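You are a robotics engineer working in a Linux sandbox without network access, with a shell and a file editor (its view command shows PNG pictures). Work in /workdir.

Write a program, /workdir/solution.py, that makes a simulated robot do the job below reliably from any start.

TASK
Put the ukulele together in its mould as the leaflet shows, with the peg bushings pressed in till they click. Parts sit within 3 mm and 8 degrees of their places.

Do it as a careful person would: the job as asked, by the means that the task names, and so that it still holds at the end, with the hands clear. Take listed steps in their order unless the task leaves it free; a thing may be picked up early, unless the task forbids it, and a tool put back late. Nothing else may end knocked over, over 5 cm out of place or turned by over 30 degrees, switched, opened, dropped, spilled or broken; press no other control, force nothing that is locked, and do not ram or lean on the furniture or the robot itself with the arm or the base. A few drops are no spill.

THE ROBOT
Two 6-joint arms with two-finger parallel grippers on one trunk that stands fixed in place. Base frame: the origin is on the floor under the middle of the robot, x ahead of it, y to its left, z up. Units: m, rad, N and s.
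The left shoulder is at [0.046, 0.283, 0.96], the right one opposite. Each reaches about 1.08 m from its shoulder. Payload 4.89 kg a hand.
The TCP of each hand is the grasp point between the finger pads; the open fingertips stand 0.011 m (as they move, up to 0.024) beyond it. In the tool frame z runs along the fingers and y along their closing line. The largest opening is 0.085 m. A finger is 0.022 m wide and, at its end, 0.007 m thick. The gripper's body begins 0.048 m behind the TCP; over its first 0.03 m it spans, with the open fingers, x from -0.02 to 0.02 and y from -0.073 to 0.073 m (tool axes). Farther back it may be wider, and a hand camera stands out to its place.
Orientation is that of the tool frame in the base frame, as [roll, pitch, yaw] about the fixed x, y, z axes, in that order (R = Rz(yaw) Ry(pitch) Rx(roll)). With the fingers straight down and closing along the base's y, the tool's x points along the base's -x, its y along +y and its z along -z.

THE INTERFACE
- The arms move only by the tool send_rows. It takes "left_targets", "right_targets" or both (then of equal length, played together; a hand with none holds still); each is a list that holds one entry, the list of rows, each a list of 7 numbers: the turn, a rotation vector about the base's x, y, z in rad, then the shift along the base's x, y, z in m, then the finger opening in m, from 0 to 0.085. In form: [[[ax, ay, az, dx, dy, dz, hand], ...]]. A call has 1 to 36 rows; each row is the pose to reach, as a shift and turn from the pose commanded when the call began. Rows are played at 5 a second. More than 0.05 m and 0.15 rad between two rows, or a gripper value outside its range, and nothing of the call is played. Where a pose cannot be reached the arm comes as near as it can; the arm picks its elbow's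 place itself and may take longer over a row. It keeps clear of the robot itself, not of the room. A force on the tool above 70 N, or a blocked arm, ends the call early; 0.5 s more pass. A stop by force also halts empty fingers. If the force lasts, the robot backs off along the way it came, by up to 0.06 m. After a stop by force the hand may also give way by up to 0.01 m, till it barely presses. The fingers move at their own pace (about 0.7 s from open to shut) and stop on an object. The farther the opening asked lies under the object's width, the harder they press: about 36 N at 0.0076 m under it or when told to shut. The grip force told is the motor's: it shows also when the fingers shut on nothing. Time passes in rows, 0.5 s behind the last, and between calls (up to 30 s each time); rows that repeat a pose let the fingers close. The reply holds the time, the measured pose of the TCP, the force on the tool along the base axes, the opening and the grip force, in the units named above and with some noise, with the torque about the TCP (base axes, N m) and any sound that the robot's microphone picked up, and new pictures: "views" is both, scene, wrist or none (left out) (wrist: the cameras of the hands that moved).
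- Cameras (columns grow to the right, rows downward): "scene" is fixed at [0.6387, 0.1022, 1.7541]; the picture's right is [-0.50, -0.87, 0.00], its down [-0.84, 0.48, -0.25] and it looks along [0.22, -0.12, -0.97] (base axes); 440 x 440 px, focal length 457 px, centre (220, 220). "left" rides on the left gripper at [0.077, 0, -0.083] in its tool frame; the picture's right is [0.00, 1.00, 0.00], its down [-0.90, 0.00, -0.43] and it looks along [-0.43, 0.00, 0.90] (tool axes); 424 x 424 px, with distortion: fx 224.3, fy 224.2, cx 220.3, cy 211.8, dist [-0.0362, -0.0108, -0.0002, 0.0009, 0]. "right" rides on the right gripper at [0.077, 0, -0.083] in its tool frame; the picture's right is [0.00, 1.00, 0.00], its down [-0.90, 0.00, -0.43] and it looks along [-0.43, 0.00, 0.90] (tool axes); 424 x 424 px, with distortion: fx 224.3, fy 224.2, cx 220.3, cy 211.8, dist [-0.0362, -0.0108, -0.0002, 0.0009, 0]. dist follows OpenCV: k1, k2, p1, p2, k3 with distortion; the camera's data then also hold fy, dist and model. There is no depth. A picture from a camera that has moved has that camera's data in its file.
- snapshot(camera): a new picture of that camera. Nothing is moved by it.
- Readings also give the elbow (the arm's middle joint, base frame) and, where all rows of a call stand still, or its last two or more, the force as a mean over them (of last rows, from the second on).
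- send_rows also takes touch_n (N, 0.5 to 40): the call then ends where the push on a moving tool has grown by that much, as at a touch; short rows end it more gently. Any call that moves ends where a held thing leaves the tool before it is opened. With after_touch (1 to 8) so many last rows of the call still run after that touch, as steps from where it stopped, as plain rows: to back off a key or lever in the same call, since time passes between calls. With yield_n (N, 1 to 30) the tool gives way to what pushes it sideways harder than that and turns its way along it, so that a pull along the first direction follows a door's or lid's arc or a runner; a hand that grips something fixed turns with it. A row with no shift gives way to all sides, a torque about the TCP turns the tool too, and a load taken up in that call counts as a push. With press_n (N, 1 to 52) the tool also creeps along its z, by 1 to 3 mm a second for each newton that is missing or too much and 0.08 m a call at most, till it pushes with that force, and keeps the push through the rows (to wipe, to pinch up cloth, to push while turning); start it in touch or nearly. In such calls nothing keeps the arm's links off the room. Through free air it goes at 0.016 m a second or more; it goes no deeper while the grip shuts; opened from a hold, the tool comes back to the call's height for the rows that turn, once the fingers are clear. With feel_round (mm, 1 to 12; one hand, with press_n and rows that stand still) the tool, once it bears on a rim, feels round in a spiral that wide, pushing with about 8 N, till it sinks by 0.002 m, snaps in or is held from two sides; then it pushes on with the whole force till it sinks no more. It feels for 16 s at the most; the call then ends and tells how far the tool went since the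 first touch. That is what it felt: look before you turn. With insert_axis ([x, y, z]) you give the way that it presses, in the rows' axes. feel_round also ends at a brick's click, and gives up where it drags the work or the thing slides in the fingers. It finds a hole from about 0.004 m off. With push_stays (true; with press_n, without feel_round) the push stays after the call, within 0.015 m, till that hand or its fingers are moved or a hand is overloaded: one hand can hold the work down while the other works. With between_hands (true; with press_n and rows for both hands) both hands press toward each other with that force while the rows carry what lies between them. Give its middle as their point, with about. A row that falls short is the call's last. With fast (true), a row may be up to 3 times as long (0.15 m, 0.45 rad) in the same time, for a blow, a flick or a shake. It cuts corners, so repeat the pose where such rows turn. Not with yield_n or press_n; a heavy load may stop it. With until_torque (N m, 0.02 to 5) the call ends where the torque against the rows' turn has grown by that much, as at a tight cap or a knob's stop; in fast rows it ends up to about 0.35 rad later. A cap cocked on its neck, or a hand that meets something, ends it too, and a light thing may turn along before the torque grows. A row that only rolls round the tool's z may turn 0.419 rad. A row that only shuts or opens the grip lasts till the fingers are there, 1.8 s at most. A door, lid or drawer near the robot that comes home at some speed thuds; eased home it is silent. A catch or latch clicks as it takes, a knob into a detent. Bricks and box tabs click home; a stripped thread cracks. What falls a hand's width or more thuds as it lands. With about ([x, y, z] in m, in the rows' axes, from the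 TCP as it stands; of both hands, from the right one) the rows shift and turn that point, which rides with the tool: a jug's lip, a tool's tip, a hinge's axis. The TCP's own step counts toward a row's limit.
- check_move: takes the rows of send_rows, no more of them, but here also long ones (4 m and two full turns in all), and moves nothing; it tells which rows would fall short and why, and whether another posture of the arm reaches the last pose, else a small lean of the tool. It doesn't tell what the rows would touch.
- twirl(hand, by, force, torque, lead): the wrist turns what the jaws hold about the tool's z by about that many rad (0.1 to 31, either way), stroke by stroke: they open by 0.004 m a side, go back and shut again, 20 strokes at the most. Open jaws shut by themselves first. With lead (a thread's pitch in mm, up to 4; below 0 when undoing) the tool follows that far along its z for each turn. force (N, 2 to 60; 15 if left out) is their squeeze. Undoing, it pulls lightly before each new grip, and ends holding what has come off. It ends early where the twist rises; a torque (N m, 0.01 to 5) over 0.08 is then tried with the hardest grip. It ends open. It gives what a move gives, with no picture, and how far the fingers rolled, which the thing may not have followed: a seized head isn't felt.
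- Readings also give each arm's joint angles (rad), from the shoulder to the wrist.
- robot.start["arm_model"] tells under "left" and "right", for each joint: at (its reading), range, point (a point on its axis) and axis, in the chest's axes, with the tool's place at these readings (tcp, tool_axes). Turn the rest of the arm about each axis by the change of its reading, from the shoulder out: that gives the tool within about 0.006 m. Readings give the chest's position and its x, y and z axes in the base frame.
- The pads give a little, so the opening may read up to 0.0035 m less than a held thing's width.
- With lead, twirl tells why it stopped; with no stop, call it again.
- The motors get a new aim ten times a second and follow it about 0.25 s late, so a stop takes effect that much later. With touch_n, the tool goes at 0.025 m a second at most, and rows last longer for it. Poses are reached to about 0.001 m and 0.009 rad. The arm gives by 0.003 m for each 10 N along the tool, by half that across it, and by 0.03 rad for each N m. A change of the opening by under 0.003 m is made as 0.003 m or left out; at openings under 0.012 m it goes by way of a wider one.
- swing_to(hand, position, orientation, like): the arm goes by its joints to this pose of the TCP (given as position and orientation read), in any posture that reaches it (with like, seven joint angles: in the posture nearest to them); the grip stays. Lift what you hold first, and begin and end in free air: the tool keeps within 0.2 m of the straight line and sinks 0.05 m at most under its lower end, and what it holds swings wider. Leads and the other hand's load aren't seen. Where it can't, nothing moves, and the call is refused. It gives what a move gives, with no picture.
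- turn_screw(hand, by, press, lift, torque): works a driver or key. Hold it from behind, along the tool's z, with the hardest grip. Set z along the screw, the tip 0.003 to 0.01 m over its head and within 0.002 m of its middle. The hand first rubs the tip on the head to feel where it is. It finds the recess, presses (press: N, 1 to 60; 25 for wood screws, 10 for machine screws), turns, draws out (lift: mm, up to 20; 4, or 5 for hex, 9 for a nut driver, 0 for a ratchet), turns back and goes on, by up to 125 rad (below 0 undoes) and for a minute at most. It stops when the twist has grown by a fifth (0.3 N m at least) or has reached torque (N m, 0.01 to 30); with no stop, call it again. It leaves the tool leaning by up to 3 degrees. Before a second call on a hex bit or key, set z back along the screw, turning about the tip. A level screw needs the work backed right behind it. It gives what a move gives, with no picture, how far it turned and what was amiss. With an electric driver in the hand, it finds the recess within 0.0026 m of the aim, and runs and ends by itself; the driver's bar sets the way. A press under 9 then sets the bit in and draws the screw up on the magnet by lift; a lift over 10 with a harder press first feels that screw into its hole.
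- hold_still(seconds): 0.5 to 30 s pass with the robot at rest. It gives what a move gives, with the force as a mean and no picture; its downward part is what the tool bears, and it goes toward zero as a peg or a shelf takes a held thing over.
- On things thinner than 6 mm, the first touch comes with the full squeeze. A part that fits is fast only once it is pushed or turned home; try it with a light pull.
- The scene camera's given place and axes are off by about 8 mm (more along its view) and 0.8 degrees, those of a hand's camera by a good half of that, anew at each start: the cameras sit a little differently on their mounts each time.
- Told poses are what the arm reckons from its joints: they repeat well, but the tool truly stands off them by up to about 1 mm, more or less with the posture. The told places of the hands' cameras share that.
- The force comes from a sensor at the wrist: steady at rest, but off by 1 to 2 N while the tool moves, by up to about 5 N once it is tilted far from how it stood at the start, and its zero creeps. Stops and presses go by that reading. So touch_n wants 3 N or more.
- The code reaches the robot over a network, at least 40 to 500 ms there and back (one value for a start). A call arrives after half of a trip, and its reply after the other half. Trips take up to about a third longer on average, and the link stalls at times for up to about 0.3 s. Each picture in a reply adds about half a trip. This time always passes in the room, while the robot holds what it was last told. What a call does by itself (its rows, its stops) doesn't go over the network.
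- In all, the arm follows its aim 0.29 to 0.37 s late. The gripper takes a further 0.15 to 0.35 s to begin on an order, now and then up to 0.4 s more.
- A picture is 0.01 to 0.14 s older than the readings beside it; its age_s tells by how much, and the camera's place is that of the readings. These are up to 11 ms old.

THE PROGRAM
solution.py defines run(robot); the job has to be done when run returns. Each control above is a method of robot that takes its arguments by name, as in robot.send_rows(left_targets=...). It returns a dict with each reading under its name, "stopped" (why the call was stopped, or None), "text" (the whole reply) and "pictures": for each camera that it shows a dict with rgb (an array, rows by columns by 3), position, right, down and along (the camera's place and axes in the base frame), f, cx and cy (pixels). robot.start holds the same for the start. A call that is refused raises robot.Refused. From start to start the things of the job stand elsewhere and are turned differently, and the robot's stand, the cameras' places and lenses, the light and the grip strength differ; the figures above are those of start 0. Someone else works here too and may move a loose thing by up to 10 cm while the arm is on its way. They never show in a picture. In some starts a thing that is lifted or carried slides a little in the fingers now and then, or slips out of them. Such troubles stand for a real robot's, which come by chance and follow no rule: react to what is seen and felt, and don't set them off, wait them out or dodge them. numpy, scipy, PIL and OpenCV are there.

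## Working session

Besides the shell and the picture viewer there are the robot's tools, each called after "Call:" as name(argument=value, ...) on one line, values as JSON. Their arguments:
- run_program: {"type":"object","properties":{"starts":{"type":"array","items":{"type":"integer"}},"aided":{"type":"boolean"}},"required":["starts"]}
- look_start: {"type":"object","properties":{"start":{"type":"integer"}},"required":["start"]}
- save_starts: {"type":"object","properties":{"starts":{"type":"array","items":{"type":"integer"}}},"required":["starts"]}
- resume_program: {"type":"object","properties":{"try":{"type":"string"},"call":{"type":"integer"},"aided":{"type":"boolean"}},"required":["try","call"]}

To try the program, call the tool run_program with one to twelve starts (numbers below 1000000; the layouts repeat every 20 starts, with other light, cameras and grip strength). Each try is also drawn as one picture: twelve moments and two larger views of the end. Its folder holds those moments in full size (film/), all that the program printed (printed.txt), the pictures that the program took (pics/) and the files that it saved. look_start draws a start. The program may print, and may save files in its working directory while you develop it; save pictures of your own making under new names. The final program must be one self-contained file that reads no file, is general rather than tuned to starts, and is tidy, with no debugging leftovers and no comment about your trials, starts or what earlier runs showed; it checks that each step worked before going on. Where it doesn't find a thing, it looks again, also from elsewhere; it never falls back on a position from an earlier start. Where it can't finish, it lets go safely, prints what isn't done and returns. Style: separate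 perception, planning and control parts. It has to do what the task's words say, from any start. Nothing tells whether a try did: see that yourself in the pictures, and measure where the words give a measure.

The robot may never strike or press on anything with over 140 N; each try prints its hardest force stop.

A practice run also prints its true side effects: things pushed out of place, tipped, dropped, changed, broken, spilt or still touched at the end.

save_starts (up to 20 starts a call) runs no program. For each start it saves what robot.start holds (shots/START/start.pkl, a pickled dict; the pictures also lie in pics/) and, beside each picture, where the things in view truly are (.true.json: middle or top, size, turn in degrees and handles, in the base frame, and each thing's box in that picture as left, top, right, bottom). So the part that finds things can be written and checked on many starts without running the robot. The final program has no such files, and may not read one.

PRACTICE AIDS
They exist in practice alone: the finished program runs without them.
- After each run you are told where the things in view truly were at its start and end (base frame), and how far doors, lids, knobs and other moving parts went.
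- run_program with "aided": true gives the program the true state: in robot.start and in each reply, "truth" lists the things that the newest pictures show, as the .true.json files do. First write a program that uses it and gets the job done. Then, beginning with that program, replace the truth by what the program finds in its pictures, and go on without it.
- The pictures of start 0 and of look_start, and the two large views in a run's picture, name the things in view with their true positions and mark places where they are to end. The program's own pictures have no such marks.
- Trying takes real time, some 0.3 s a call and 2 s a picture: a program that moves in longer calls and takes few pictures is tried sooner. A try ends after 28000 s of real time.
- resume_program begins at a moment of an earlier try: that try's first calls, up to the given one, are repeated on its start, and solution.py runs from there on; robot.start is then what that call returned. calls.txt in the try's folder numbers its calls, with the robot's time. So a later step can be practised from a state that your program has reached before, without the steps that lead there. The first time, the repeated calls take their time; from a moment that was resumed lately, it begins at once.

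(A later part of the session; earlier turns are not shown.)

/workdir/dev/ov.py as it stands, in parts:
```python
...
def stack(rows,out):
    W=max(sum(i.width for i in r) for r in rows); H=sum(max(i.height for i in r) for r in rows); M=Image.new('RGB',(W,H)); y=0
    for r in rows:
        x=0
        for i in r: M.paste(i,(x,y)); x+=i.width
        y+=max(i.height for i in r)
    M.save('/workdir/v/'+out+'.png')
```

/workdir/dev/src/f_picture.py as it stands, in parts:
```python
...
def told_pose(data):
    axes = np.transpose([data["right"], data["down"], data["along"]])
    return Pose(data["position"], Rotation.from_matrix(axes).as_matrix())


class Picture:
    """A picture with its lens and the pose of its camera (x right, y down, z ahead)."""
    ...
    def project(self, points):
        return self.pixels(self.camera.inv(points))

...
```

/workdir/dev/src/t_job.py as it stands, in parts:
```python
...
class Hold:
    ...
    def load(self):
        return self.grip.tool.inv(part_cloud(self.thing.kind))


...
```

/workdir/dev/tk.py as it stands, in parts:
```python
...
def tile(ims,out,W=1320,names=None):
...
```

```bash
cd /workdir/dev/src; cat s_arm.py t_job.py
```

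```text
# ======================================================================================
# Control
# ======================================================================================

class Trouble(Exception):
    """A step did not go as planned."""


class Arm:
    """One arm with its gripper and camera."""

    def __init__(self, robot, side):
        self.robot, self.side = robot, side
        self.offset = np.zeros(3)
        self.model = Kinematics(robot.start, side)
        self.read(robot.start)
        self.mount = self.told_mount = self.pose.inv @ told_pose(robot.start["pictures"][side])
        self.aim, self.asked = self.pose, min(self.opening, WIDEST)
        self.free_moves = 0
        self.dice = np.random.default_rng(0)

    def correct(self, offset):
        """Adds the offset to all readings, so that both arms agree on where things are."""
        self.offset = self.offset + offset
        self.pose, self.aim = self.pose.shifted(offset), self.aim.shifted(offset)

    def read(self, reply):
        R = Rotation.from_euler("xyz", reply[f"{self.side}_orientation"]).as_matrix()
        self.pose = Pose(reply[f"{self.side}_position"] + self.offset, R)
        self.opening = reply[f"{self.side}_gripper_width"]
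        self.force = np.array(reply[f"{self.side}_force"])
        self.reply = reply

    def play(self, poses, **options):
        """Sends the poses as rows. Returns why the arm stopped early, or None."""
        for first in range(0, len(poses), 36):
            part = poses[first:first + 36]
            rows = [[*map(float, turn_vector(pose.R @ self.aim.R.T)), *map(float, pose.p - self.aim.p),
                     float(self.asked)] for pose in part]
            self.read(self.robot.send_rows(**{f"{self.side}_targets": [rows]}, **options))
            stopped = self.reply["stopped"]
            if stopped and "row's line" in stopped:
                way = unit(part[-1].p - self.aim.p)
                self.aim = self.aim.shifted(way * (way @ (self.pose.p - self.aim.p)))
            else:
                self.aim = self.pose if stopped or "press_n" in options else part[-1]
            if stopped or "press_n" in options:
                self.free_moves = 0
            if stopped:
                return stopped
        return None

    def move(self, poses, rest=1):
        """Moves through free air. Where the arm comes to rest shows what it truly aims at."""
        stopped = self.play(poses + poses[-1:] * rest)
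        if stopped:
            raise Trouble(stopped)
        distance, angle = self.aim.apart(self.pose)
        self.free_moves = 1 if distance > 1.3 * MM or angle > 0.7 * DEG else min(self.free_moves + 1, 8)
        self.aim = self.aim.toward(self.pose, 1 / self.free_moves)

    def go(self, target, pace=0.03):
        self.move(straight(self.aim, target, pace))

    def sidle(self, target):
        """Goes to a pose near by: up, across and down."""
        level = max(self.aim.p[2], target.p[2])
        first, last = self.aim.at_height(level), target.at_height(level)
        rise = straight(self.aim, first, 0.008) + [first] if level > self.aim.p[2] + MM else []
        sink = [last] + straight(last, target, 0.012) if level > target.p[2] + 3 * MM else [target]
        self.move(rise + straight(first, last, 0.02) + sink)

    def bulk(self, load=()):
        """Points on the hand, as wide as it is and as it will be, and on what it holds."""
        openings = {round(self.opening / MM), round(max(self.asked, self.opening * bool(len(load))) / MM)}
        return np.concatenate([*(part for opening in openings for part in hand_cloud(opening)),
                               np.reshape(load, (-1, 3))])

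    def fly(self, target, relief, load=(), lift=0.0):
        """Goes to the target over everything, after a slow lift; 'load' is what the hand holds."""
        start = self.aim.shifted(Z * lift)
        self.move(straight(self.aim, start, 0.007) * (lift > 0) + safe_route(self.model, relief, start, target, self.bulk(load)))

    def settle(self, target, keys, play, along=None):
        """Brings the keys, points in the tool frame, within play of their places, seen from above.

        The motors stop anywhere within half a millimetre of their aim, so the arm steps aside
        and back till it stops well. With 'along', only the miss in that direction counts.
        """
        counted = np.diag([1.0, 1, 0]) if along is None else np.outer(along, along)
        for attempt in range(8):
            misses = (self.pose(keys) - target(keys)) @ counted
            allowed = play * (1 + attempt / 8)
            if np.linalg.norm(misses, axis=1).max() < allowed:
                return
            if np.linalg.norm(misses - misses.mean(0), axis=1).max() > 0.55 * allowed:
                spin = -np.sign(self.model.posture(target)[5]) * self.dice.uniform(0.015, 0.03)
                self.move([Pose(target.p, turn(Z * spin) @ target.R), target], rest=0)
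            else:
                aim = Pose(target(keys).mean(0) - self.pose.R @ keys.mean(0), self.aim.R)
                aside = heading(self.dice.uniform(0, 2 * np.pi)) if along is None else along * self.dice.choice((-1, 1))
                self.move([aim.shifted(aside * self.dice.uniform(1.5, 2.5) * MM), aim], rest=0)

    def feel(self, step, force=3.0, pace=0.004):
        """Moves by step till the tool meets something. Returns whether it did."""
        stopped = self.play(straight(self.aim, self.aim.shifted(step), pace), touch_n=force)
        if stopped and "as much as was asked" not in stopped:
            raise Trouble(stopped)
        return bool(stopped)

    def push(self, force, rows):
        """Presses straight down for so many rows. Returns what was heard."""
        aim = self.aim
        self.play([aim] * rows, press_n=force, insert_axis=[0, 0, -1])
        self.aim = aim.at_height(self.pose.p[2])
        return self.reply.get("heard") or ""

    def ease_off(self):
        """Takes back a push, which leaves the arm aiming deeper than it stands."""
        self.push(1, 9)

    def feel_round(self, width_mm, force=8.0):
        """Searches for a hole from where the tool bears on its rim."""
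        self.play([self.aim] * 2, press_n=force, feel_round=width_mm, insert_axis=[0, 0, -1])

    def fingers(self, opening):
        self.asked = float(np.clip(opening, 0, WIDEST))
        self.play([self.aim] * 2)

    def look(self):
        shot = self.robot.snapshot(camera=self.side)["pictures"][self.side]
        self.pose = told_pose(shot).shifted(self.offset) @ self.told_mount.inv
        picture = Picture(shot, None, self.pose, self.opening)
        picture.aim(self.mount)
        return picture


class Lost(Trouble):
    """A part is not where it should be."""


@dataclass
class Hold:
    """A part in a hand."""
    arm: Arm
    thing: Thing
    grip: Grip

    @property
    def pose(self):
        return self.arm.pose @ self.grip.tool.inv

    @property
    def load(self):
        return self.grip.tool.inv(part_cloud(self.thing.kind))


HOVER = 2.5
SURVEY = {"left": [(-280, -190), (-270, 10), (-125, 60), (30, 0), (-70, -200)],
          "right": [(190, -190), (175, 10), (55, -10), (50, -215)]}


class Job:
    """The assembly, step by step."""

    def __init__(self, robot):
        self.robot = robot
        self.arms = {side: Arm(robot, side) for side in ("left", "right")}
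        self.bench = self.working = self.hold = None

    # ---- getting about

    def airspace(self):
        """What a hand has to clear in passing; things that are not of the kit count as 6 cm high."""
        return Relief(self.bench.floor + 0.06, self.bench.pieces(without=self.hold and self.hold.thing))

    def park(self, arm):
        spot_below = np.r_[arm.model.base[:2] + (0.55, 0), self.bench.floor + 0.04]
        arm.fly(vantage(arm.model, spot_below, 0.3), self.airspace())

    def use(self, side):
        """Clears the bench for this arm."""
        if self.working not in (None, side):
            self.park(self.arms[self.working])
        self.working = side
        return self.arms[side]

    def view(self, side, point, distance):
        arm = self.use(side)
        arm.fly(vantage(arm.model, point, distance), self.airspace())
        return arm.look()

    def survey(self):
        """Finds the mould, calibrates both hand cameras on it, and finds the parts."""
        scene = self.robot.start["pictures"]["scene"]
        self.bench = Bench(find_mould(Picture(scene, told_pose(scene)))[0])
        pictures = []
        for side, arm in self.arms.items():
            views = [self.view(side, self.bench.mould(np.array([u, v, 25]) * MM), 0.23) for u, v in SURVEY[side]]
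            arm.mount, mould, _ = calibrate(views, self.bench.mould)
            if not pictures:
                self.bench = Bench(mould)
            arm.correct(self.bench.mould.p - mould.p)
            for picture in views:
                picture.tool = picture.tool.shifted(arm.offset)
                picture.aim(arm.mount)
            pictures += views
        self.bench.take_stock(pictures)

    # ---- taking a part

    def look_closely(self, arm, thing, tool):
        """Measures a loose thing once more, from behind the pose that is to take it."""
        relief, pictures = Relief(self.bench.floor, self.bench.pieces()), []
        near = clear_of(relief, stepped_back(tool, 0.015), arm.bulk(), 0.01)
        if thing.kind.radius > 0.05:
            arm.fly(arm.model.in_reach(looking(thing.middle, 0.09 + thing.kind.radius, tool.R)), self.airspace())
            pictures.append(arm.look())
        arm.fly(near, self.airspace())
        pose = relocate(thing, pictures + [arm.look()], self.bench)
        if pose is None:
            raise Lost(f"the {thing.kind.name} has moved")
        thing.pose = pose

    def take(self, arm, thing, grip):
        """Takes a loose thing from above."""
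        arm.asked = min(grip.width + grip.pinch.gap * MM, WIDEST)
        self.look_closely(arm, thing, thing.pose @ grip.tool)
        tool = thing.pose @ grip.tool
        arm.sidle(clear_of(Relief(self.bench.floor, self.bench.pieces()), tool, arm.bulk(), 5 * MM))
        if arm.feel(tool.p - arm.aim.p, force=4):
            if arm.pose.p[2] > tool.p[2] + 1.5 * MM:
                raise Lost(f"the fingers met something at the {thing.kind.name}")
            arm.go(arm.aim.shifted(Z * 0.7 * MM))
        elif thing.kind.pocket:
            arm.settle(tool, grip.tool.inv(grip.point)[None], 0.25 * MM, along=tool.R[:, 1])
        arm.fingers(0)
        if not grip.width - min(3.5 * MM, grip.width / 2) < arm.opening < grip.width + 2.5 * MM:
            raise Lost(f"the fingers missed the {thing.kind.name}")
        self.hold = Hold(arm, thing, Grip(grip.pinch, pinched(grip, thing.pose.inv @ arm.pose)))

    # ---- putting it in

    def sight(self):
        """Measures how the part sits in the fingers. Returns the picture, with the part hidden."""
        arm, kind, grip = self.hold.arm, self.hold.thing.kind, self.hold.grip
        picture = arm.look()
        pose = measure_held(picture, kind, self.hold.pose, grip.point)
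        if pose is None:
            raise Lost(f"the {kind.name} is not in the fingers")
        self.hold.grip = Grip(grip.pinch, pose.inv @ arm.pose)
        picture.hide(pose, kind.pieces)
        return picture

    def find_seat(self, pictures, step, host, place, thing):
        """The pose that a part should take, as these pictures have it; 'place' is that pose in its host."""
        point = host.pose(place.p)
        for picture in pictures:
            cover(picture, [other for other in self.bench.things if other not in (host, thing)], point[2] + step.sunk * MM)
        shape = step.landmarks or (host.kind.shape if host.kind is MOULD else host.kind.shape.on_any_ground)
        return measure_host(pictures, shape, host.pose, point) @ place

    def lower(self, step, seat, width):
        """Lowers the held part from over its seat. Returns whether it went in."""
        arm, tool = self.hold.arm, seat @ self.hold.grip.tool
        keys = self.hold.grip.tool.inv(np.c_[np.array(step.keys) * MM, np.zeros(len(step.keys))])

        def passing(x, z):
            return tool.shifted((seat.R[:, 0] * x + Z * z) * MM)

        def is_in():
            return (self.hold.pose.p - seat.p)[2] < (step.early + 1.5) * MM

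        over = passing(step.lead_in[0][0] if step.lead_in else 0, step.entry + HOVER)
        arm.sidle(over)
        arm.settle(over, keys, step.play * MM)
        for x, z in step.lead_in:
            if arm.feel(passing(x, z).p - over.p, force=3, pace=0.002):
                return False
            over = passing(x, z)
        depth = step.early if step.kind is BUSHING else -1.5
        arm.feel(Z * (tool.p[2] + depth * MM - over.p[2]), force=3 if step.kind is BUSHING else 4, pace=0.002)
        if not is_in() and step.nudge:
            arm.push(step.nudge, 8)
            if not is_in():
                arm.feel_round(width)
                arm.push(step.nudge, 5)
            arm.ease_off()
        return is_in()

    def insert(self, step, host, place):
        """Carries the held part over its seat and lowers it in. Returns the seat."""
        arm, thing = self.hold.arm, self.hold.thing
        relief = Relief(self.bench.floor, self.bench.pieces(without=thing))
        for attempt in range(3):
            pictures = []
            for x, y in step.views:
                view = stepped_back(host.pose @ place @ self.hold.grip.tool, (step.entry + HOVER) * MM)
                view = clear_of(relief, view.shifted(host.pose.R @ (x, y, 0) * MM), arm.bulk(self.hold.load), 5 * MM)
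                if attempt or pictures:
                    arm.sidle(view)
                else:
                    arm.fly(view, self.airspace(), self.hold.load, lift=0.014)
                pictures.append(self.sight())
            seat = self.find_seat(pictures, step, host, place, thing)
            if self.lower(step, seat, 1 + attempt):
                return seat
        raise Trouble(f"the {thing.kind.name} does not go in")

    def release(self):
        arm = self.hold.arm
        arm.fingers(max(arm.opening + RELEASE_GAP, 0.012))
        self.hold = None

    def press_home(self, arm, seat):
        """Presses on a bushing's flange, a fingertip to each side of the post. Returns whether it clicked."""
        R = arm.aim.R
        edge = np.array([-np.sign(R[2, 0]) * FINGER_WIDTH / 2, 0, fingertip(0.0124)])
        over = Pose(seat(Z * 0.024) - R @ edge, R)
        arm.go(over)
        arm.fingers(0.0075)
        arm.feel(-Z * 0.016)
        if seat.inv(arm.pose(edge))[2] > 0.0125:
            arm.feel_round(2)
        clicked = "snap" in arm.push(34, 9)
        arm.ease_off()
        arm.fingers(0.014)
        arm.go(over)
        return clicked

    def inspect(self, arm, step, host, place, thing):
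        """Looks whether the part sits in its seat."""
        relief = Relief(self.bench.floor, self.bench.pieces())
        above = clear_of(relief, arm.aim, arm.bulk(), 0.012)
        if step.kind.radius > 0.05:
            view = arm.model.in_reach(looking(thing.middle, 0.08 + step.kind.radius, above.R))
        else:
            view = stepped_back(above, 0)
        view = clear_of(relief, view, arm.bulk(), 0.012)
        arm.move(straight(arm.aim, above, 0.015) + [above] + arm.model.route(above, view))
        picture = arm.look()
        cover(picture, [other for other in self.bench.things if other is not thing], thing.pose(step.kind.corners)[:, 2].max())
        pose = measure_seated(picture, step, thing.pose)
        picture.hide(thing.pose, step.kind.pieces)
        seat = self.find_seat([picture], step, host, place, thing)
        if pose is None or np.linalg.norm(pose(step.kind.corners) - seat(step.kind.corners), axis=1).max() > 2.5 * MM:
            raise Lost(f"the {step.kind.name} is not in its place")
        thing.pose = pose

    def look_for(self, kind, around):
        """Looks for a missing part, first around a point and then all over the bench."""
        side = "left" if around[1] > -0.08 else "right"
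        pictures = [self.view(side, around + Y * step, 0.2) for step in (-0.04, 0.04)]
        self.bench.take_stock(pictures, [kind], around)

    def fit(self, step, thing):
        host = self.bench.of_kind(step.host, True)[0]
        plan = Planner(self.bench, thing, step, host.pose).direct({side: arm.model for side, arm in self.arms.items()})
        side, grip, seat = plan
        place = host.pose.inv @ seat
        arm = self.use(side)
        self.take(arm, thing, grip)
        seat = self.insert(step, host, place)
        self.release()
        thing.pose, thing.seated = seat, True
        if step.kind is BUSHING and not self.press_home(arm, seat):
            raise Trouble("the bushing did not click")
        self.inspect(arm, step, host, place, thing)

    def do(self, step):
        for _ in range(3):
            thing = self.bench.of_kind(step.kind, False)[0]
            try:
                return self.fit(step, thing)
            except Lost as trouble:
                print(trouble)
                if thing.seated or self.hold:
                    raise
                self.bench.things.remove(thing)
                self.look_for(step.kind, thing.middle)
```

```bash
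cd /workdir/dev; cat rec.py x3.py build.sh ed.py b1.py b3.py t5.py q1.py z5.py; cat x4.py | head -40
```

```text
# ---- dev: recorder, state, overlays
import pickle, time, traceback, os, sys
from PIL import Image, ImageDraw
np.set_printoptions(suppress=True, linewidth=200, precision=2)
class Recorder:
    def __init__(self, robot, base=0):
        self.robot, self.start, self.Refused, self.log, self.base, self.t = robot, robot.start, robot.Refused, [], base, 0
    def __getattr__(self, name):
        def call(**kw):
            reply = getattr(self.robot, name)(**kw)
            self.log.append((name, kw, reply)); self.t = reply.get('t', self.t)
            extra = [l for l in reply['text'].split('\n') if not l.startswith(('t:', 'left', 'right', 'chest')) and l.strip()]
            extra = [l for l in extra if 'as much as was asked' not in l and 'picture' not in l.lower()]
            if extra and name != 'snapshot': say('   !', ' '.join(extra)[:300])
            return reply
        return call
    @property
    def n(self): return self.base + len(self.log)
    def save(self):
        pickle.dump((self.start, self.log), open('log.pkl', 'wb'))
OUT = []
def say(*a):
    line = ' '.join(str(x) for x in a); OUT.append(line); open('trace.txt', 'a').write(line + '\n')
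KINDS = {k.name: k for k in Bench.SEARCH_ORDER + [MOULD]}
def pack(o):
    if isinstance(o, Kind): return ('#kind', o.name)
    if isinstance(o, Recorder): return ('#robot',)
    if type(o).__name__ in ('Pose', 'Arm', 'Kinematics', 'Bench', 'Thing', 'Job'):
        return ('#obj', type(o).__name__, {k: pack(v) for k, v in o.__dict__.items() if k not in ('reply', 'hold')})
    if isinstance(o, dict): return {k: pack(v) for k, v in o.items()}
    if isinstance(o, list): return [pack(v) for v in o]
    return o
def unpack(o, robot):
    if isinstance(o, tuple) and o and isinstance(o[0], str) and o[0].startswith('#'):
        if o[0] == '#kind': return KINDS[o[1]]
        if o[0] == '#robot': return robot
        x = object.__new__(globals()[o[1]]); x.hold = None; x.free_moves = 0
        x.__dict__.update({k: unpack(v, robot) for k, v in o[2].items()}); return x
    if isinstance(o, dict): return {k: unpack(v, robot) for k, v in o.items()}
    if isinstance(o, list): return [unpack(v, robot) for v in o]
    return o
FITS = []
def overlay_image(pic, shape, pose, size=330):
    placed = pic.camera.inv @ pose; e = shape(placed.inv.p); al = pic.pixels(placed(e.point))
    al = al[np.all((al > 0) & (al < 424), 1)]
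    e = e.only(pic.shows(pic.pixels(placed(e.point)))); at = np.zeros((0, 2)); ok = []
    if len(e.point):
        at, n = pic.normals(e, placed); off, w = pic.find_edges(at, n, e.tint, 1.5); ok = (abs(off) < .8) & (w > .2)
    if not len(al): al = np.array([[0, 0], [423, 423.]])
    c, r = (al.min(0) + al.max(0)) / 2, max(np.ptp(al, axis=0).max() / 2 + 8, 26); s = size / (2 * r)
    M = np.array([[s, 0, size / 2 - s * c[0]], [0, s, size / 2 - s * c[1]]])
    o = cv2.warpAffine(pic.rgb, M, (size, size), flags=cv2.INTER_CUBIC)
    im = Image.fromarray((255 * (np.clip(o, 0, 255) / 255) ** .7).astype(np.uint8)); d = ImageDraw.Draw(im)
    for p, k in zip(at @ M[:, :2].T + M[:, 2], ok): d.ellipse([p[0] - 1, p[1] - 1, p[0] + 1, p[1] + 1], fill=(0, 255, 255) if k else (255, 0, 255))
    return im
_refit = refit
def refit(shape, pose, pivot, pictures, prior, spans=(4, 2.5, 1.5, 1.5), start=None):
    out, fit = _refit(shape, pose, pivot, pictures, prior, spans, start)
    who = sys._getframe(1).f_code.co_name
    if who.startswith(('measure', 'relocate')):
        say('  ', who, fit.values * 1e3, 'sd', fit.spread * 1e3, 'm%.2f n%d' % (fit.match, fit.seen))
        for pic in pictures:
            im = overlay_image(pic, shape, out); ImageDraw.Draw(im).text((2, 2), '%s %.2f' % (who, fit.match), fill='yellow'); FITS.append(im)
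    return out, fit
def flush(name):
    if FITS:
        M = Image.new('RGB', (330 * min(len(FITS), 5), 330 * ((len(FITS) + 4) // 5)))
        for k, im in enumerate(FITS): M.paste(im, (330 * (k % 5), 330 * (k // 5)))
        M.save(name + '.png'); FITS.clear()
_feel, _settle, _fingers = Arm.feel, Arm.settle, Arm.fingers
def feel(self, step, force=3.0, pace=0.004):
    p = self.pose; r = _feel(self, step, force, pace)
    say('   feel', force, 'asked %.1f' % (step[2] * 1e3), 'went', (self.pose.p - p.p) * 1e3, r, 'F', self.force, 'w', self.opening); return r
def settle(self, target, keys, play, along=None):
    n = self.robot.n; _settle(self, target, keys, play, along)
    say('   settle', self.robot.n - n, ((self.pose(keys) - target(keys)) * 1e3).ravel())
def fingers(self, opening):
    _fingers(self, opening); say('   fingers', round(opening * 1e3, 1), self.opening * 1e3, 'F', self.force)
Arm.feel, Arm.settle, Arm.fingers = feel, settle, fingers
def begin(robot, state=None):
    robot = Recorder(robot)
    if state:
        n, o = pickle.load(open(state, 'rb')); robot.base = n
        return robot, unpack(o, robot)
    job = Job(robot); job.survey()
    say('missing', [k.name for k in Bench.SEARCH_ORDER if job.bench.missing(k)])
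    return robot, job
def checkpoint(robot, job, k):
    pickle.dump((robot.n, pack(job)), open('state%02d.pkl' % k, 'wb'))
_round = Arm.feel_round
def feel_round(self, *a, **k):
    p = self.pose; t = self.robot.t; _round(self, *a, **k); say('   round', a, 'went', (self.pose.p - p.p) * 1e3, 'F', self.force, 'dt %.1f' % (self.robot.t - t))
Arm.feel_round = feel_round
_push = Arm.push
def push(self, *a, **k):
    p = self.pose; r = _push(self, *a, **k); say('   push', a, 'went', (self.pose.p - p.p) * 1e3, 'F', self.force, r); return r
Arm.push = push
_lower = Job.lower
def lower(self, step, seat, width):
    r = _lower(self, step, seat, width); say('   lower', r, seat.inv(self.hold.pose.p) * 1e3); return r
Job.lower = lower
STATE = '/workdir/runs/023_start37/state14.pkl'; FIRST = 14; LAST = 20
def run(robot):
    try:
        robot, job = begin(robot, STATE)
        for k, step in list(enumerate(leaflet()))[FIRST:LAST]:
            checkpoint(robot, job, k); say('STEP', k, step.kind.name, 'call', robot.n, 't', robot.t)
            try:
                job.do(step)
            except Trouble as e:
                say('TROUBLE', e); print('TROUBLE', k, e)
                arm = job.arms[job.working]
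                if job.hold is None and not isinstance(e, Lost) or 'place' not in str(e): break
            finally:
                flush('fit%02d' % k)
    except Exception:
        traceback.print_exc()
    robot.save()
#!/bin/bash
# build.sh [experiment.py] : concatenates src into solution.py; an experiment file replaces run()
cd /workdir/dev; if [ -n "$1" ]; then cat src/*.py rec.py "$@"; else cat src/*.py; fi > ../solution.py; python -m py_compile ../solution.py && rm -rf ../__pycache__; wc -l ../solution.py
def sub(f,a,b,n=1):
    f='/workdir/dev/src/'+f if '/' not in f else f
    s=open(f).read(); assert s.count(a)==n,(f,a,s.count(a)); open(f,'w').write(s.replace(a,b))
from t5 import *
import json
def braces(s):
    out={}
    for f in glob.glob(f'/workdir/shots/{s}/pics/*.true.json'):
        for t in json.load(open(f))['things']:
            if 'brace' in t['name']: out[t['name']]=t
    return out
if __name__=='__main__':
  for s in range(20):
    st=pickle.load(open(f'/workdir/shots/{s}/start.pkl','rb')); M=Kinematics(st,'left'); row=f'{s:2d}'
    for n,t in sorted(braces(s).items(),reverse=True):
        P=Pose.level(t['centre'],t['yaw']*DEG); row+=f"  | {n[:5]} {t['centre']} yaw{t['yaw']:4.0f} tilt{t['tilt']:3d} "
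        for y in (0,30):
            best=None
            for roll in range(0,50,1):
                for lean in range(0,47,2):
                    R=P.R@turn(-Y*roll*DEG)@leaning(-np.pi/2,lean*DEG)
                    T=pinching(P(np.array([0,y,2])*MM),R,.007,.006)
                    if M.reaches(T) : best=(roll,lean); break
                if best: break
            row+=f' {best}'
    print(row)
src=open('b2.py').read(); exec(src[:src.index('for s in range(20)[')])
def setup(s):
    st=pickle.load(open(f'/workdir/shots/{s}/start.pkl','rb')); models={k:Kinematics(st,k) for k in ('left','right')}
    b=Bench(base.bench.mould); b.things=[t for t in base.bench.things if t.kind not in BRACES]
    for n,t in braces(s).items():
        K=KINDS[n]; R=turn(Z*t['yaw']*DEG)
        if t['tilt']==90: R=R@turn(Y*np.pi/2)
        elif t['tilt']: R=R@turn(X*t['tilt']*DEG*(-1 if t['centre'][1]>.114 else 1))
        b.things.append(Thing(K,Pose(np.array(t['centre'])-R@K.middle,R)))
    return b,models
if __name__=='__main__':
    b,models=setup(int(sys.argv[1])); step=leaflet()[0]; th=b.of_kind(step.kind,False)[0]; P=Planner(b,models,th,step,b.mould)
    G=list(P.slanted_grips()); print(len(G))
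    for g in G[::4]: print(desc(g,th.pose,0),P.taking('left',g),P.seating('left',g)[0])
    print([(g.pinch.point[1],round(np.degrees(np.arcsin(g.tool.R[1,2]))),round(c,1)) for g in grips_from_above(th.kind,Pose()) if (c:=P.seating('right',g)[0])<9])
from tk import *
exec(open('rec.py').read())
def loadjob(fn):
    n,o=pickle.load(open(fn,'rb')); return unpack(o,None)
if __name__=='__main__':
  for fn in sys.argv[1:]:
    job=loadjob(fn); models={s:a.model for s,a in job.arms.items()}
    for k,step in list(enumerate(leaflet()))[2:]:
        host, thing = job.bench.of_kind(step.host, True)[0], job.bench.of_kind(step.kind, False)[0]
        t=time.time(); plan=Planner(job.bench, thing, step, host.pose).direct(models)
        if plan is None: print(k,step.kind.name,None); thing.pose=host.pose@step.seat; thing.seated=True; continue
        side,grip,seat=plan; T=seat@grip.tool
        print(k,step.kind.name,side,'lean %.0f az %.0f'%(np.degrees(np.arccos(-T.R[2,2])),np.degrees(bearing(T.R[:,2]))),'spin %.2f'%models[side].posture(T)[5],'pinch',np.round(grip.pinch.point,1),'low %.1f'%(1e3*(T(hand_cloud(round(grip.pinch.width))[0])[:,2].min()-seat.p[2])),'%.1fs'%(time.time()-t))
        thing.pose=seat; thing.seated=True
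from tk import *
start,log=loadrun(sys.argv[1]); a,b=int(sys.argv[2]),int(sys.argv[3]); s=sys.argv[4] if len(sys.argv)>4 else 'left'
for i,(m,kw,r) in enumerate(log):
    if a<=i<=b and m=='send_rows' and s+'_targets' in kw:
        rows=np.array(kw[s+'_targets'][0])
        print(i,len(rows),'t',r['t'],np.array(r[s+'_position'])*1e3,r[s+'_orientation'],r[s+'_force'],r[s+'_gripper_width'],r[s+'_gripper_force'],'rows',rows[-1,3:]*1e3,kw.get('press_n',''),kw.get('touch_n',''),(r['stopped'] or '')[:30],r.get('heard',''))
from t5 import *
job=loadjob('/workdir/runs/022_start37/state12.pkl'); arm=job.arms['left']
def pics(run,arm,side='left'):
    start,log=loadrun(run); out=[]; w=.085
    for m,kw,r in log:
        w=r.get(side+'_gripper_width',w)
        if m=='snapshot' and kw['camera']==side:
            d=r['pictures'][side]; p=Picture(d,None,told_pose(d).shifted(arm.offset)@arm.told_mount.inv,w); p.aim(arm.mount); out.append(p)
    return out
if __name__=='__main__':
    neck=job.bench.of_kind(NECK,True)[0].pose; fb=job.bench.of_kind(FRETBOARD,False)[0].pose
    P=pics('022_start37',arm); Q=pics('020_start37',arm)
    ims=[]
    for p,po in [(P[2],neck),(Q[3],neck)]:
        for u in (-14.82,-170.76):
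            pt=po(np.array([u,0,NECK_TOP])*MM)
            if p.uncovered().shows(p.project(pt[None]))[0]: ims.append(zoom(p,pt,8,marks=[(Shape(ring(u,0,3,NECK_TOP,LIGHTER),ring(u,0,3,NECK_TOP+4,LIGHTER)),po)]))
    sv,mould=surveyset('011_start22')
    b=Bench(mould); b.take_stock(sv,[NECK,FRETBOARD]); n2=b.of_kind(NECK,False)[0].pose; f2=b.of_kind(FRETBOARD,False)[0].pose
    for p in [Q[0],Q[1]]:
        n0=loadjob('/workdir/runs/016_start37/state07.pkl').bench.of_kind(NECK,False)[0].pose
        for u in (-14.82,-170.76):
            pt=n0(np.array([u,0,NECK_TOP])*MM)
            if p.uncovered().shows(p.project(pt[None]))[0]: ims.append(zoom(p,pt,8))
    for p in P[:2]:
        for u in (-95.3,60.68):
            pt=fb(np.array([u,0,4.7])*MM)
            if p.uncovered().shows(p.project(pt[None]))[0]: ims.append(zoom(p,pt,8))
    tile(ims,'a')
def run(robot):
    robot, job = begin(robot, '/workdir/runs/016_start22/state08.pkl')
    try:
      for k in (8, 11, 9, 10):
        step = leaflet()[k]; say('STEP', k, robot.n)
        host, thing = job.bench.of_kind(step.host, True)[0], job.bench.of_kind(step.kind, False)[0]
        side, grip, seat = Planner(job.bench, thing, step, host.pose).direct({side: arm.model for side, arm in job.arms.items()})
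        arm = job.use(side); job.take(arm, thing, grip)
        relief = Relief(job.bench.floor, job.bench.pieces(without=thing)); hover = (step.entry + 2.5) * MM
        view = clear_of(relief, stepped_back(seat @ job.hold.grip.tool, hover), arm.bulk(job.hold.load), 5 * MM)
        arm.fly(view, job.airspace(), job.hold.load, lift=0.014)
        seat = job.sight(step, host, seat)
        over = (seat @ job.hold.grip.tool).shifted(Z * hover)
        arm.go(over); arm.settle(over, job.hold.grip.tool.inv(np.zeros((1,3))), .3*MM); arm.look()
        gap = lambda: (job.hold.pose.p - seat.p)*1e3
        arm.feel(-Z*(hover-8*MM), force=3, pace=0.002); say('gap', gap()); arm.look()
        job.release(); thing.pose, thing.seated = seat, True; arm.look()
        R = arm.aim.R; A = unit(ahead(arm.aim))
        edge = np.array([-np.sign(R[2, 0]) * (FINGER_WIDTH / 2), 0, fingertip(0.0124)])
        height = lambda: (arm.pose(edge) - seat.p)*1e3
        at = lambda back, z: Pose(seat(Z*z*MM) - R @ edge - A*back*MM, R)
        arm.go(at(0, 24)); arm.fingers(0.0075); arm.feel(-Z*0.016); say('flange top', height())
        if height()[2] > 12.5:
            arm.look()
            arm.play([arm.aim]*2, press_n=8, feel_round=2, insert_axis=[0,0,-1]); say('round', height(), arm.force, arm.opening)
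        keep = arm.aim
        for n in (34, 1):
            arm.play([arm.aim]*9, press_n=n, insert_axis=[0,0,-1]); say('press', n, height(), arm.force, arm.opening, arm.reply['left_gripper_force'], arm.reply.get('heard'))
        arm.aim = Pose(np.r_[keep.p[:2], arm.pose.p[2]], keep.R)
        arm.fingers(0.014); arm.go(at(0, 25)); say('lag', (arm.pose.p - at(0,25).p)*1e3)
        job.inspect(arm, step, host, seat, thing)
    except Exception: traceback.print_exc()
    flush('fit'); robot.save()
```

View /workdir/v/a.png

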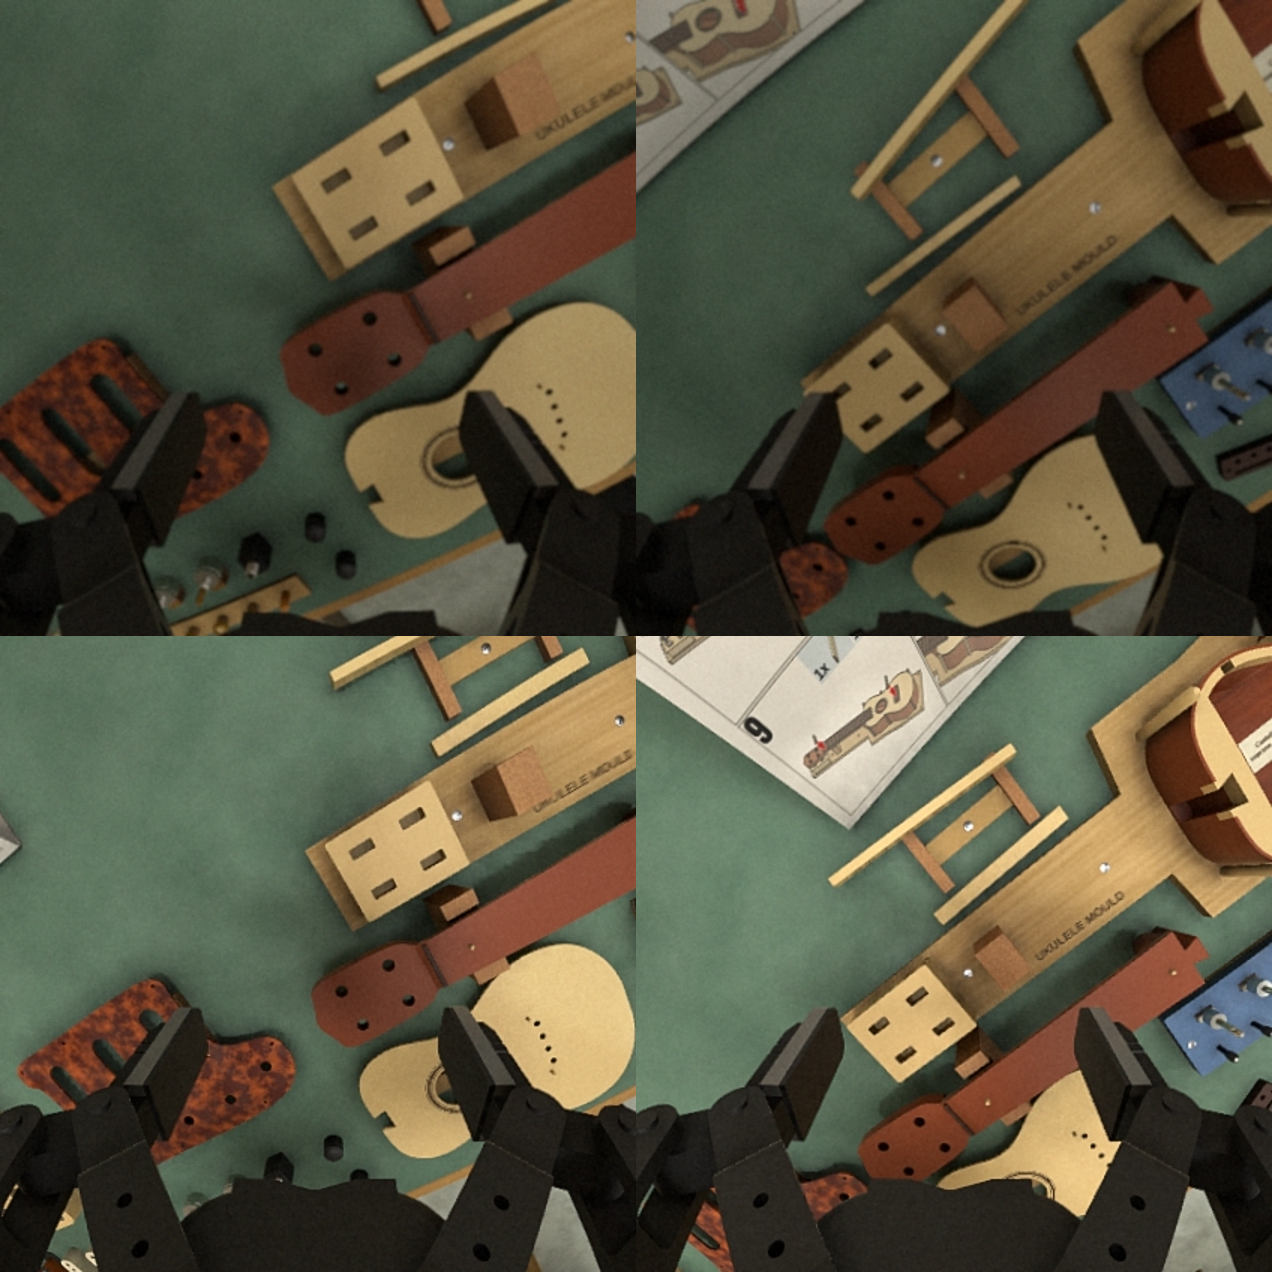

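```bash
cd /workdir/dev; cat tk.py b2.py; python b1.py
```

```text
# dev toolkit
import sys,os,pickle,glob
for f in sorted(glob.glob('/workdir/dev/src/*.py')): exec(compile(open(f).read(),f,'exec'))
from PIL import Image,ImageDraw
np.set_printoptions(suppress=True,linewidth=200,precision=2)
def told(pic):
    u,_,v=np.linalg.svd(np.array([pic['right'],pic['down'],pic['along']]).T); return Pose(pic['position'],u@v)
def overlay(pic,items,scale=4,pad=15,size=None,gamma=.8):
    """items: (shape, placed in camera frame)"""
    A=[]
    for shape,placed in items:
        e=shape(placed.inv.p); e=e.only(pic.shows(pic.pixels(placed(e.point))))
        if len(e.point)==0: continue
        at,n=pic.normals(e,placed); off,w=pic.find_edges(at,n,e.tint,1.5); A.append((at,(abs(off)<.8)&(w>.2)))
    at=np.concatenate([a for a,_ in A]) if A else np.array([[0,0],[423,423.]]); ok=np.concatenate([a for _,a in A]) if A else np.zeros(2,bool)
    lo=np.maximum(at.min(0)-pad,0).astype(int); hi=np.minimum(at.max(0)+pad,pic.rgb.shape[0]).astype(int)
    if size: scale=size/(hi-lo).max()
    im=Image.fromarray((255*(pic.rgb/255)**gamma).astype(np.uint8)).crop((*lo,*hi)); im=im.resize((int(im.width*scale),int(im.height*scale)),Image.BICUBIC); d=ImageDraw.Draw(im)
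    for p,o in zip((at-lo+.5)*scale,ok): d.ellipse([p[0]-1,p[1]-1,p[0]+1,p[1]+1],fill=(0,255,255) if o else (255,0,255))
    return im
def tile(ims,out,W=1320,names=None):
    x=y=h=0; pos=[]
    for i in ims:
        if x+i.width>W and x>0: x=0;y+=h;h=0
        pos.append((x,y)); x+=i.width; h=max(h,i.height)
    M=Image.new('RGB',(W,y+h))
    for k,(i,p) in enumerate(zip(ims,pos)):
        M.paste(i,p)
        if names: ImageDraw.Draw(M).text((p[0]+2,p[1]+2),str(names[k]),fill=(255,255,0))
    M.save(f'/workdir/v/{out}.png')
def survey():
    G=pickle.load(open('/workdir/dev/g2.pkl','rb')); P={}
    for s,fn in {'0':'004_start0','21':'010_start21','0b':'005_start0'}.items():
        for e in pickle.load(open(f'/workdir/runs/{fn}/log.pkl','rb')):
            m=CAMERA_MOUNT.nudged(G['mounts'][s.rstrip('b'),e['hand']]); t=told(e['pic'])@CAMERA_MOUNT.inv; n=(s,e['name'])
            if n in G['cams']: t=Pose(*G['cams'][n])@m.inv
            P[s+e['name']]=Picture(e['pic'],t@m,t,e['w'])
    return P,{k:Pose(*v) for k,v in G['poses'].items()}
def zoom(p,point,mm=30,size=330,gamma=.7,marks=()):
    c=p.project(np.array(point,float)); r=mm*MM*p.focal[0]/p.camera.inv(np.array(point,float))[2]; s=size/(2*r)
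    M=np.array([[s,0,size/2-s*c[0]],[0,s,size/2-s*c[1]]]); o=cv2.warpAffine(p.rgb,M,(size,size),flags=cv2.INTER_CUBIC)
    im=Image.fromarray((255*(np.clip(o,0,255)/255)**gamma).astype(np.uint8)); d=ImageDraw.Draw(im)
    for shape,pose in marks:
        e=shape(pose.inv(p.camera.p))
        if len(e.point):
            for u in p.project(pose(e.point))@M[:,:2].T+M[:,2]: d.ellipse([u[0]-.8,u[1]-.8,u[0]+.8,u[1]+.8],fill='cyan')
    return im
def orthoview(p,pose,z,u0,u1,v0,v1,res=.1,step=5,gamma=.6,plane='xy'):
    U,V=np.meshgrid(np.arange(u0,u1,res),np.arange(v0,v1,res)); P=pose(np.stack([U,V,0*U+z] if plane=='xy' else [U,0*U+z,-V] if plane=='xz' else [0*U+z,U,-V],-1)*MM)
    o=cv2.remap(p.rgb,p.project(P).astype(np.float32),None,cv2.INTER_CUBIC)
    im=Image.fromarray((255*(np.clip(o,0,255)/255)**gamma).astype(np.uint8)); d=ImageDraw.Draw(im)
    for u in range(-300,300,step):
        d.text(((u-u0)/res-8,14),str(u),fill='yellow'); d.text((0,(u-v0)/res-5),str(u),fill='yellow')
        for v in range(-100,100,step):
            x,y=(u-u0)/res,(v-v0)/res; d.line([x-2,y,x+2,y],fill='cyan'); d.line([x,y-2,x,y+2],fill='cyan')
    return im
def dimfit(make,D,inst,sig={},psig=(1,1,.1,1,1,1),spans=(3,2,1.5,1.5),hide=True):
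    """inst: [(pose,[pictures])]; fits dims and poses by nearest model point"""
    keys=list(D); n=len(keys); v=np.zeros(n+6*len(inst)); s=np.r_[[sig.get(k,2.) for k in keys],np.tile(psig,len(inst))]
    dd=lambda v:{k:D[k]+v[i] for i,k in enumerate(keys)}; po=lambda v,i:inst[i][0].nudged(v[n+6*i:n+6*i+6]*MM)
    def model(S,v,i,p):
        pl=p.camera.inv@po(v,i); e=S(pl.inv.p); return e,*p.normals(e,pl)
    for span in spans:
        S=make(type('g',(),dd(v))); obs=[]
        for i,(_,ps) in enumerate(inst):
            for p in ps:
                if hide: p.clear[:]=1; p.hide(p.tool,hand_pieces(p.opening))
                e,at,nm=model(S,v,i,p); ok=p.shows(at)
                if ok.any(): off,w=p.find_edges(at[ok],nm[ok],e.tint[ok],span); obs.append((i,p,at[ok],nm[ok],off,w))
        def res(v,only=None):
            S=make(type('g',(),dd(v))); out=[]
            for i,p,at,nm,off,w in obs:
                if only is not None and i!=only: out.append(0*off); continue
                e,a2,n2=model(S,v,i,p); j=(((at[:,None]-a2)**2).sum(2)+20*(1-nm@n2.T)).argmin(1); out.append(np.sum((a2[j]-at)*unit(n2[j]+nm),1))
            return np.concatenate(out)
        J=np.array([np.clip(res(v+np.eye(len(v))[k]*.1,None if k<n else (k-n)//6)/.1,-4,4) for k in range(len(v))]).T; R=np.concatenate([o[4] for o in obs]); W=np.concatenate([o[5] for o in obs]); dv=0*v
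        for j in range(6):
            r=R-J@dv; t=W/(1+(r/((1 if j<2 else .35)*span))**2)**2/.4**2; H=J.T@(J*t[:,None])+np.diag(s**-2.); dv=np.linalg.solve(H,J.T@(t*R)-v/s**2)
        v+=dv
    sd=np.sqrt(np.diag(np.linalg.inv(H))); print(' '.join(f'{k}={x:.2f}({e:.2f})' for (k,x),e in zip(dd(v).items(),sd)),'match',np.mean((abs(r)<.8)&(W>.2)).round(2))
    return make(type('g',(),dd(v))),[po(v,i) for i in range(len(inst))]
def loadrun(name):
    return pickle.load(open(f'/workdir/runs/{name}/log.pkl','rb'))
def surveyset(name):
    """calibrated survey pictures of a run (cached)"""
    start,log=loadrun(name); P={'left':[],'right':[]}; w={s:start[s+'_gripper_width'] for s in P}
    for m,kw,r in log:
        if m=='snapshot':
            s=kw['camera']; tm=Arm(type('r',(),dict(start=start)),s).told_mount; d=r['pictures'][s]; P[s].append(Picture(d,None,told_pose(d)@tm.inv,w[s]))
    fn=f'/workdir/runs/{name}/cal.pkl'
    if not os.path.exists(fn):
        d=start['pictures']['scene']; mould=find_mould(Picture(d,told_pose(d)))[0]; C={}
        for s in P:
            m,mould,fit=calibrate(P[s][:5],mould); C[s]=(m.p,m.R,mould.p,mould.R); print(name,s,fit.values[:6]*1e3,fit.match)
        pickle.dump(C,open(fn,'wb'))
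    C=pickle.load(open(fn,'rb')); mould=Pose(*C['left'][2:])
    for s in P:
        for p in P[s]: p.tool=p.tool.shifted(mould.p-C[s][2]); p.aim(Pose(*C[s][:2]))
    return P['left']+P['right'],mould
from b1 import *
base=loadjob('/workdir/runs/016_start22/state02.pkl') if os.path.exists('/workdir/runs/016_start22/state02.pkl') else None
def desc(g,pose,M):
    cam='A' if ahead(pose@g.before)[1]<0 else 'B'
    T=pose@g.before; return cam+' y%3.0f w%.0f roll%3.0f lean%3.0f risk%.1f open%.0f low%.1f'%(g.pinch.point[1]*-np.sign(pose.R[1,1])*-1,g.pinch.width,np.degrees(np.arcsin(abs(T.R[2,1]))),np.degrees(np.arcsin(abs(g.tool.R[1,2]))),g.risk,g.opening*1e3,1e3*(T(hand_cloud(round(g.opening*1e3))[0])[:,2].min()-.74))
for s in range(20)[::int(sys.argv[1])]:
    st=pickle.load(open(f'/workdir/shots/{s}/start.pkl','rb')); models={k:Kinematics(st,k) for k in ('left','right')}
    b=Bench(base.bench.mould); b.things=[t for t in base.bench.things if t.kind not in BRACES]
    for n,t in braces(s).items():
        K=KINDS[n]; R=turn(Z*t['yaw']*DEG)
        if t['tilt']==90: R=R@turn(Y*np.pi/2)
        elif t['tilt']: R=R@turn(X*t['tilt']*DEG*(-1 if t['centre'][1]>.114 else 1))
        b.things.append(Thing(K,Pose(np.array(t['centre'])-R@K.middle,R)))
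    for step in leaflet()[:2]:
        th=b.of_kind(step.kind,False)[0]; t0=time.time(); p=Planner(b,models,th,step,b.mould).plan()
        print(s,step.kind.name[:5],None if p is None else (p.side,desc(p.fetch or p.grip,th.pose,0),p.fetch and 'second awk%.1f y%d lean%.0f'%(p.grip.awkwardness,p.grip.pinch.point[1]*np.sign(th.pose.R[1,1]),np.degrees(np.arcsin(abs(p.grip.tool.R[1,2]))))),'%.1fs'%(time.time()-t0))
        th.pose=b.mould@step.seat; th.seated=True
 0  | short [1.025, 0.117, 0.754] yaw   1 tilt  0  (16, 30) (14, 32)  | long  [1.074, 0.113, 0.754] yaw   5 tilt  0  (34, 22) (29, 24)
 1  | short [1.021, 0.163, 0.753] yaw  -9 tilt  7  (17, 6) (17, 0)  | long  [1.06, 0.087, 0.754] yaw   0 tilt  0  (32, 24) (29, 20)
 2  | short [1.008, 0.144, 0.746] yaw  -3 tilt  0  (12, 24) (11, 22)  | long  [1.072, 0.089, 0.754] yaw   8 tilt  0  (35, 26) (29, 26)
 3  | short [1.012, 0.141, 0.746] yaw   1 tilt  0  (11, 30) (9, 36)  | long  [1.062, 0.135, 0.754] yaw   4 tilt  0  (27, 22) (24, 20)
 4  | short [1.009, 0.115, 0.746] yaw  -3 tilt  0  (14, 24) (13, 20)  | long  [1.065, 0.115, 0.754] yaw   0 tilt  0  (31, 20) (28, 22)
 5  | short [1.012, 0.125, 0.746] yaw  -3 tilt  0  (14, 24) (13, 20)  | long  [1.062, 0.136, 0.754] yaw  -1 tilt  0  (28, 20) (26, 18)
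 6  | short [1.007, 0.163, 0.746] yaw  -7 tilt  0  (13, 10) (12, 14)  | long  [1.068, 0.146, 0.754] yaw   1 tilt  0  (29, 20) (27, 16)
 7  | short [1.011, 0.162, 0.746] yaw   5 tilt  0  (6, 40) (4, 44)  | long  [1.074, 0.122, 0.751] yaw  -9 tilt  4  (37, 6) (35, 10)
 8  | short [1.019, 0.175, 0.746] yaw -16 tilt  0  (16, 0) (17, 0)  | long  [1.071, 0.112, 0.754] yaw   9 tilt  0  (30, 30) (25, 30)
 9  | short [1.029, 0.115, 0.754] yaw   0 tilt  0  (18, 28) (16, 30)  | long  [1.074, 0.12, 0.754] yaw   1 tilt  0  (34, 20) (31, 18)
10  | short [1.006, 0.14, 0.746] yaw   5 tilt  0  (5, 44) (3, 44)  | long  [1.059, 0.092, 0.754] yaw   2 tilt  0  (30, 26) (27, 22)
11  | short [1.023, 0.144, 0.753] yaw  -6 tilt  7  (18, 10) (17, 10)  | long  [1.08, 0.134, 0.746] yaw  -1 tilt  0  (37, 14) (34, 12)
12  | short [1.022, 0.141, 0.753] yaw  -6 tilt  7  (18, 10) (17, 10)  | long  [1.08, 0.168, 0.746] yaw  16 tilt  0  (25, 36) (19, 36)
13  | short [1.018, 0.142, 0.753] yaw  -8 tilt  7  (17, 10) (16, 16)  | long  [1.059, 0.129, 0.754] yaw  -6 tilt  0  (30, 8) (28, 12)
14  | short [1.009, 0.115, 0.743] yaw   2 tilt 90  (10, 40) (8, 42)  | long  [1.072, 0.14, 0.754] yaw  -4 tilt  0  (33, 12) (31, 12)
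15  | short [1.006, 0.116, 0.746] yaw   0 tilt  0  (11, 32) (9, 38)  | long  [1.063, 0.099, 0.754] yaw   2 tilt  0  (31, 26) (28, 20)
16  | short [1.026, 0.117, 0.754] yaw   3 tilt  0  (15, 34) (13, 32)  | long  [1.064, 0.103, 0.754] yaw  -9 tilt  0  (35, 8) (33, 10)
17  | short [1.001, 0.086, 0.746] yaw   0 tilt  0  (11, 36) (9, 36)  | long  [1.061, 0.094, 0.754] yaw  -5 tilt  0  (33, 20) (31, 16)
18  | short [1.027, 0.117, 0.754] yaw  -3 tilt  0  (19, 22) (18, 18)  | long  [1.069, 0.109, 0.754] yaw   4 tilt  0  (32, 24) (28, 24)
19  | short [1.022, 0.173, 0.752] yaw  -7 tilt  6  (16, 10) (16, 2)  | long  [1.073, 0.103, 0.752] yaw  -9 tilt  5  (39, 6) (37, 8)
```

```bash
cd /workdir/dev; cat > b5.py <<'E'
import json,glob,collections,numpy as np
A=collections.defaultdict(list)
for s in range(20):
    seen={}
    for f in glob.glob(f'/workdir/shots/{s}/pics/*.true.json'):
        for t in json.load(open(f))['things']:
            c=t.get('centre') or t.get('top')
            if c and c[1]>.2 and c[0]>.75: seen[t['name'],tuple(c)]=t
    for (n,c),t in seen.items(): A[n].append((*c,*t.get('size',(0,0,0)),t.get('yaw',0)))
for n,v in A.items():
    v=np.array(v); print(n,len(v),'lo',v.min(0).round(3),'hi',v.max(0).round(3))
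E
python b5.py; python -c "
import pickle; print(pickle.load(open('/workdir/runs/016_start22/state02.pkl','rb'))[0])"; ls /workdir/runs; ls /workdir/runs/016_start22 | head -50
```

```text
soundboard 20 lo [ 7.52e-01  2.40e-01  7.56e-01  2.40e-01  1.64e-01  7.00e-03 -9.40e+01] hi [ 7.57e-01  2.42e-01  7.56e-01  2.40e-01  1.64e-01  7.00e-03 -9.00e+01]
19
002_start12
003_start0
004_start0
005_start0
006_start1
007_start1
008_start0
008_start21
008_start42
009_start21
010_start21
011_start22
011_start27
011_start31
011_start34
011_start37
011_start39
012_start22
012_start37
013_start22
014_start22
015_start22
015_start31
015_start37
016_start22
016_start31
016_start37
017_start22
018_start22
019_start22
020_start37
021_start37
022_start37
023_start37
024_start37
calls.txt
film
film.png
fit02.png
fit03.png
fit04.png
fit05.png
fit06.png
fit07.png
fit08.png
fit09.png
log.pkl
pics
printed.txt
solution.py
state02.pkl
state03.pkl
state04.pkl
state05.pkl
state06.pkl
state07.pkl
state08.pkl
state09.pkl
trace.txt
```

View /workdir/start0/pics/000_scene.png

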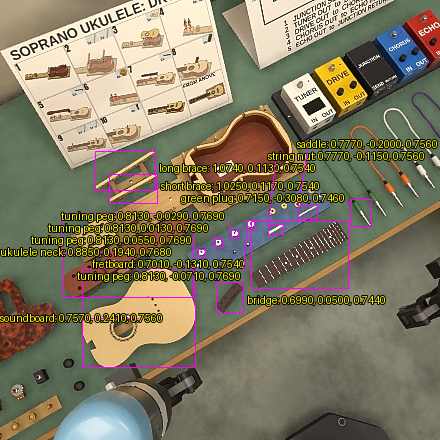

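```bash
cd /workdir/dev; cat > b6.py <<'E'
from tk import *
ims=[]
for s in range(20):
    st=pickle.load(open(f'/workdir/shots/{s}/start.pkl','rb')); d=st['pictures']['scene']; p=Picture(d,told_pose(d))
    Yy,Xx=np.meshgrid(np.arange(.62,.02,-.0023),np.arange(1.25,.8,-.0023)); P=np.stack([Xx,Yy,0*Xx+.74],-1)
    o=cv2.remap(p.rgb,p.project(P).astype(np.float32),None,cv2.INTER_CUBIC); im=Image.fromarray(np.clip(o,0,255).astype(np.uint8)); dr=ImageDraw.Draw(im)
    for x in (.9,1.0,1.1):
        for y in (.3,.4,.5): u,v=(.62-y)/.0023,(1.25-x)/.0023; dr.ellipse([u-1,v-1,u+1,v+1],fill='cyan')
    ims.append(im)
tile(ims,'a',names=range(20))
E
python b6.py
```

```text
(no output)
```

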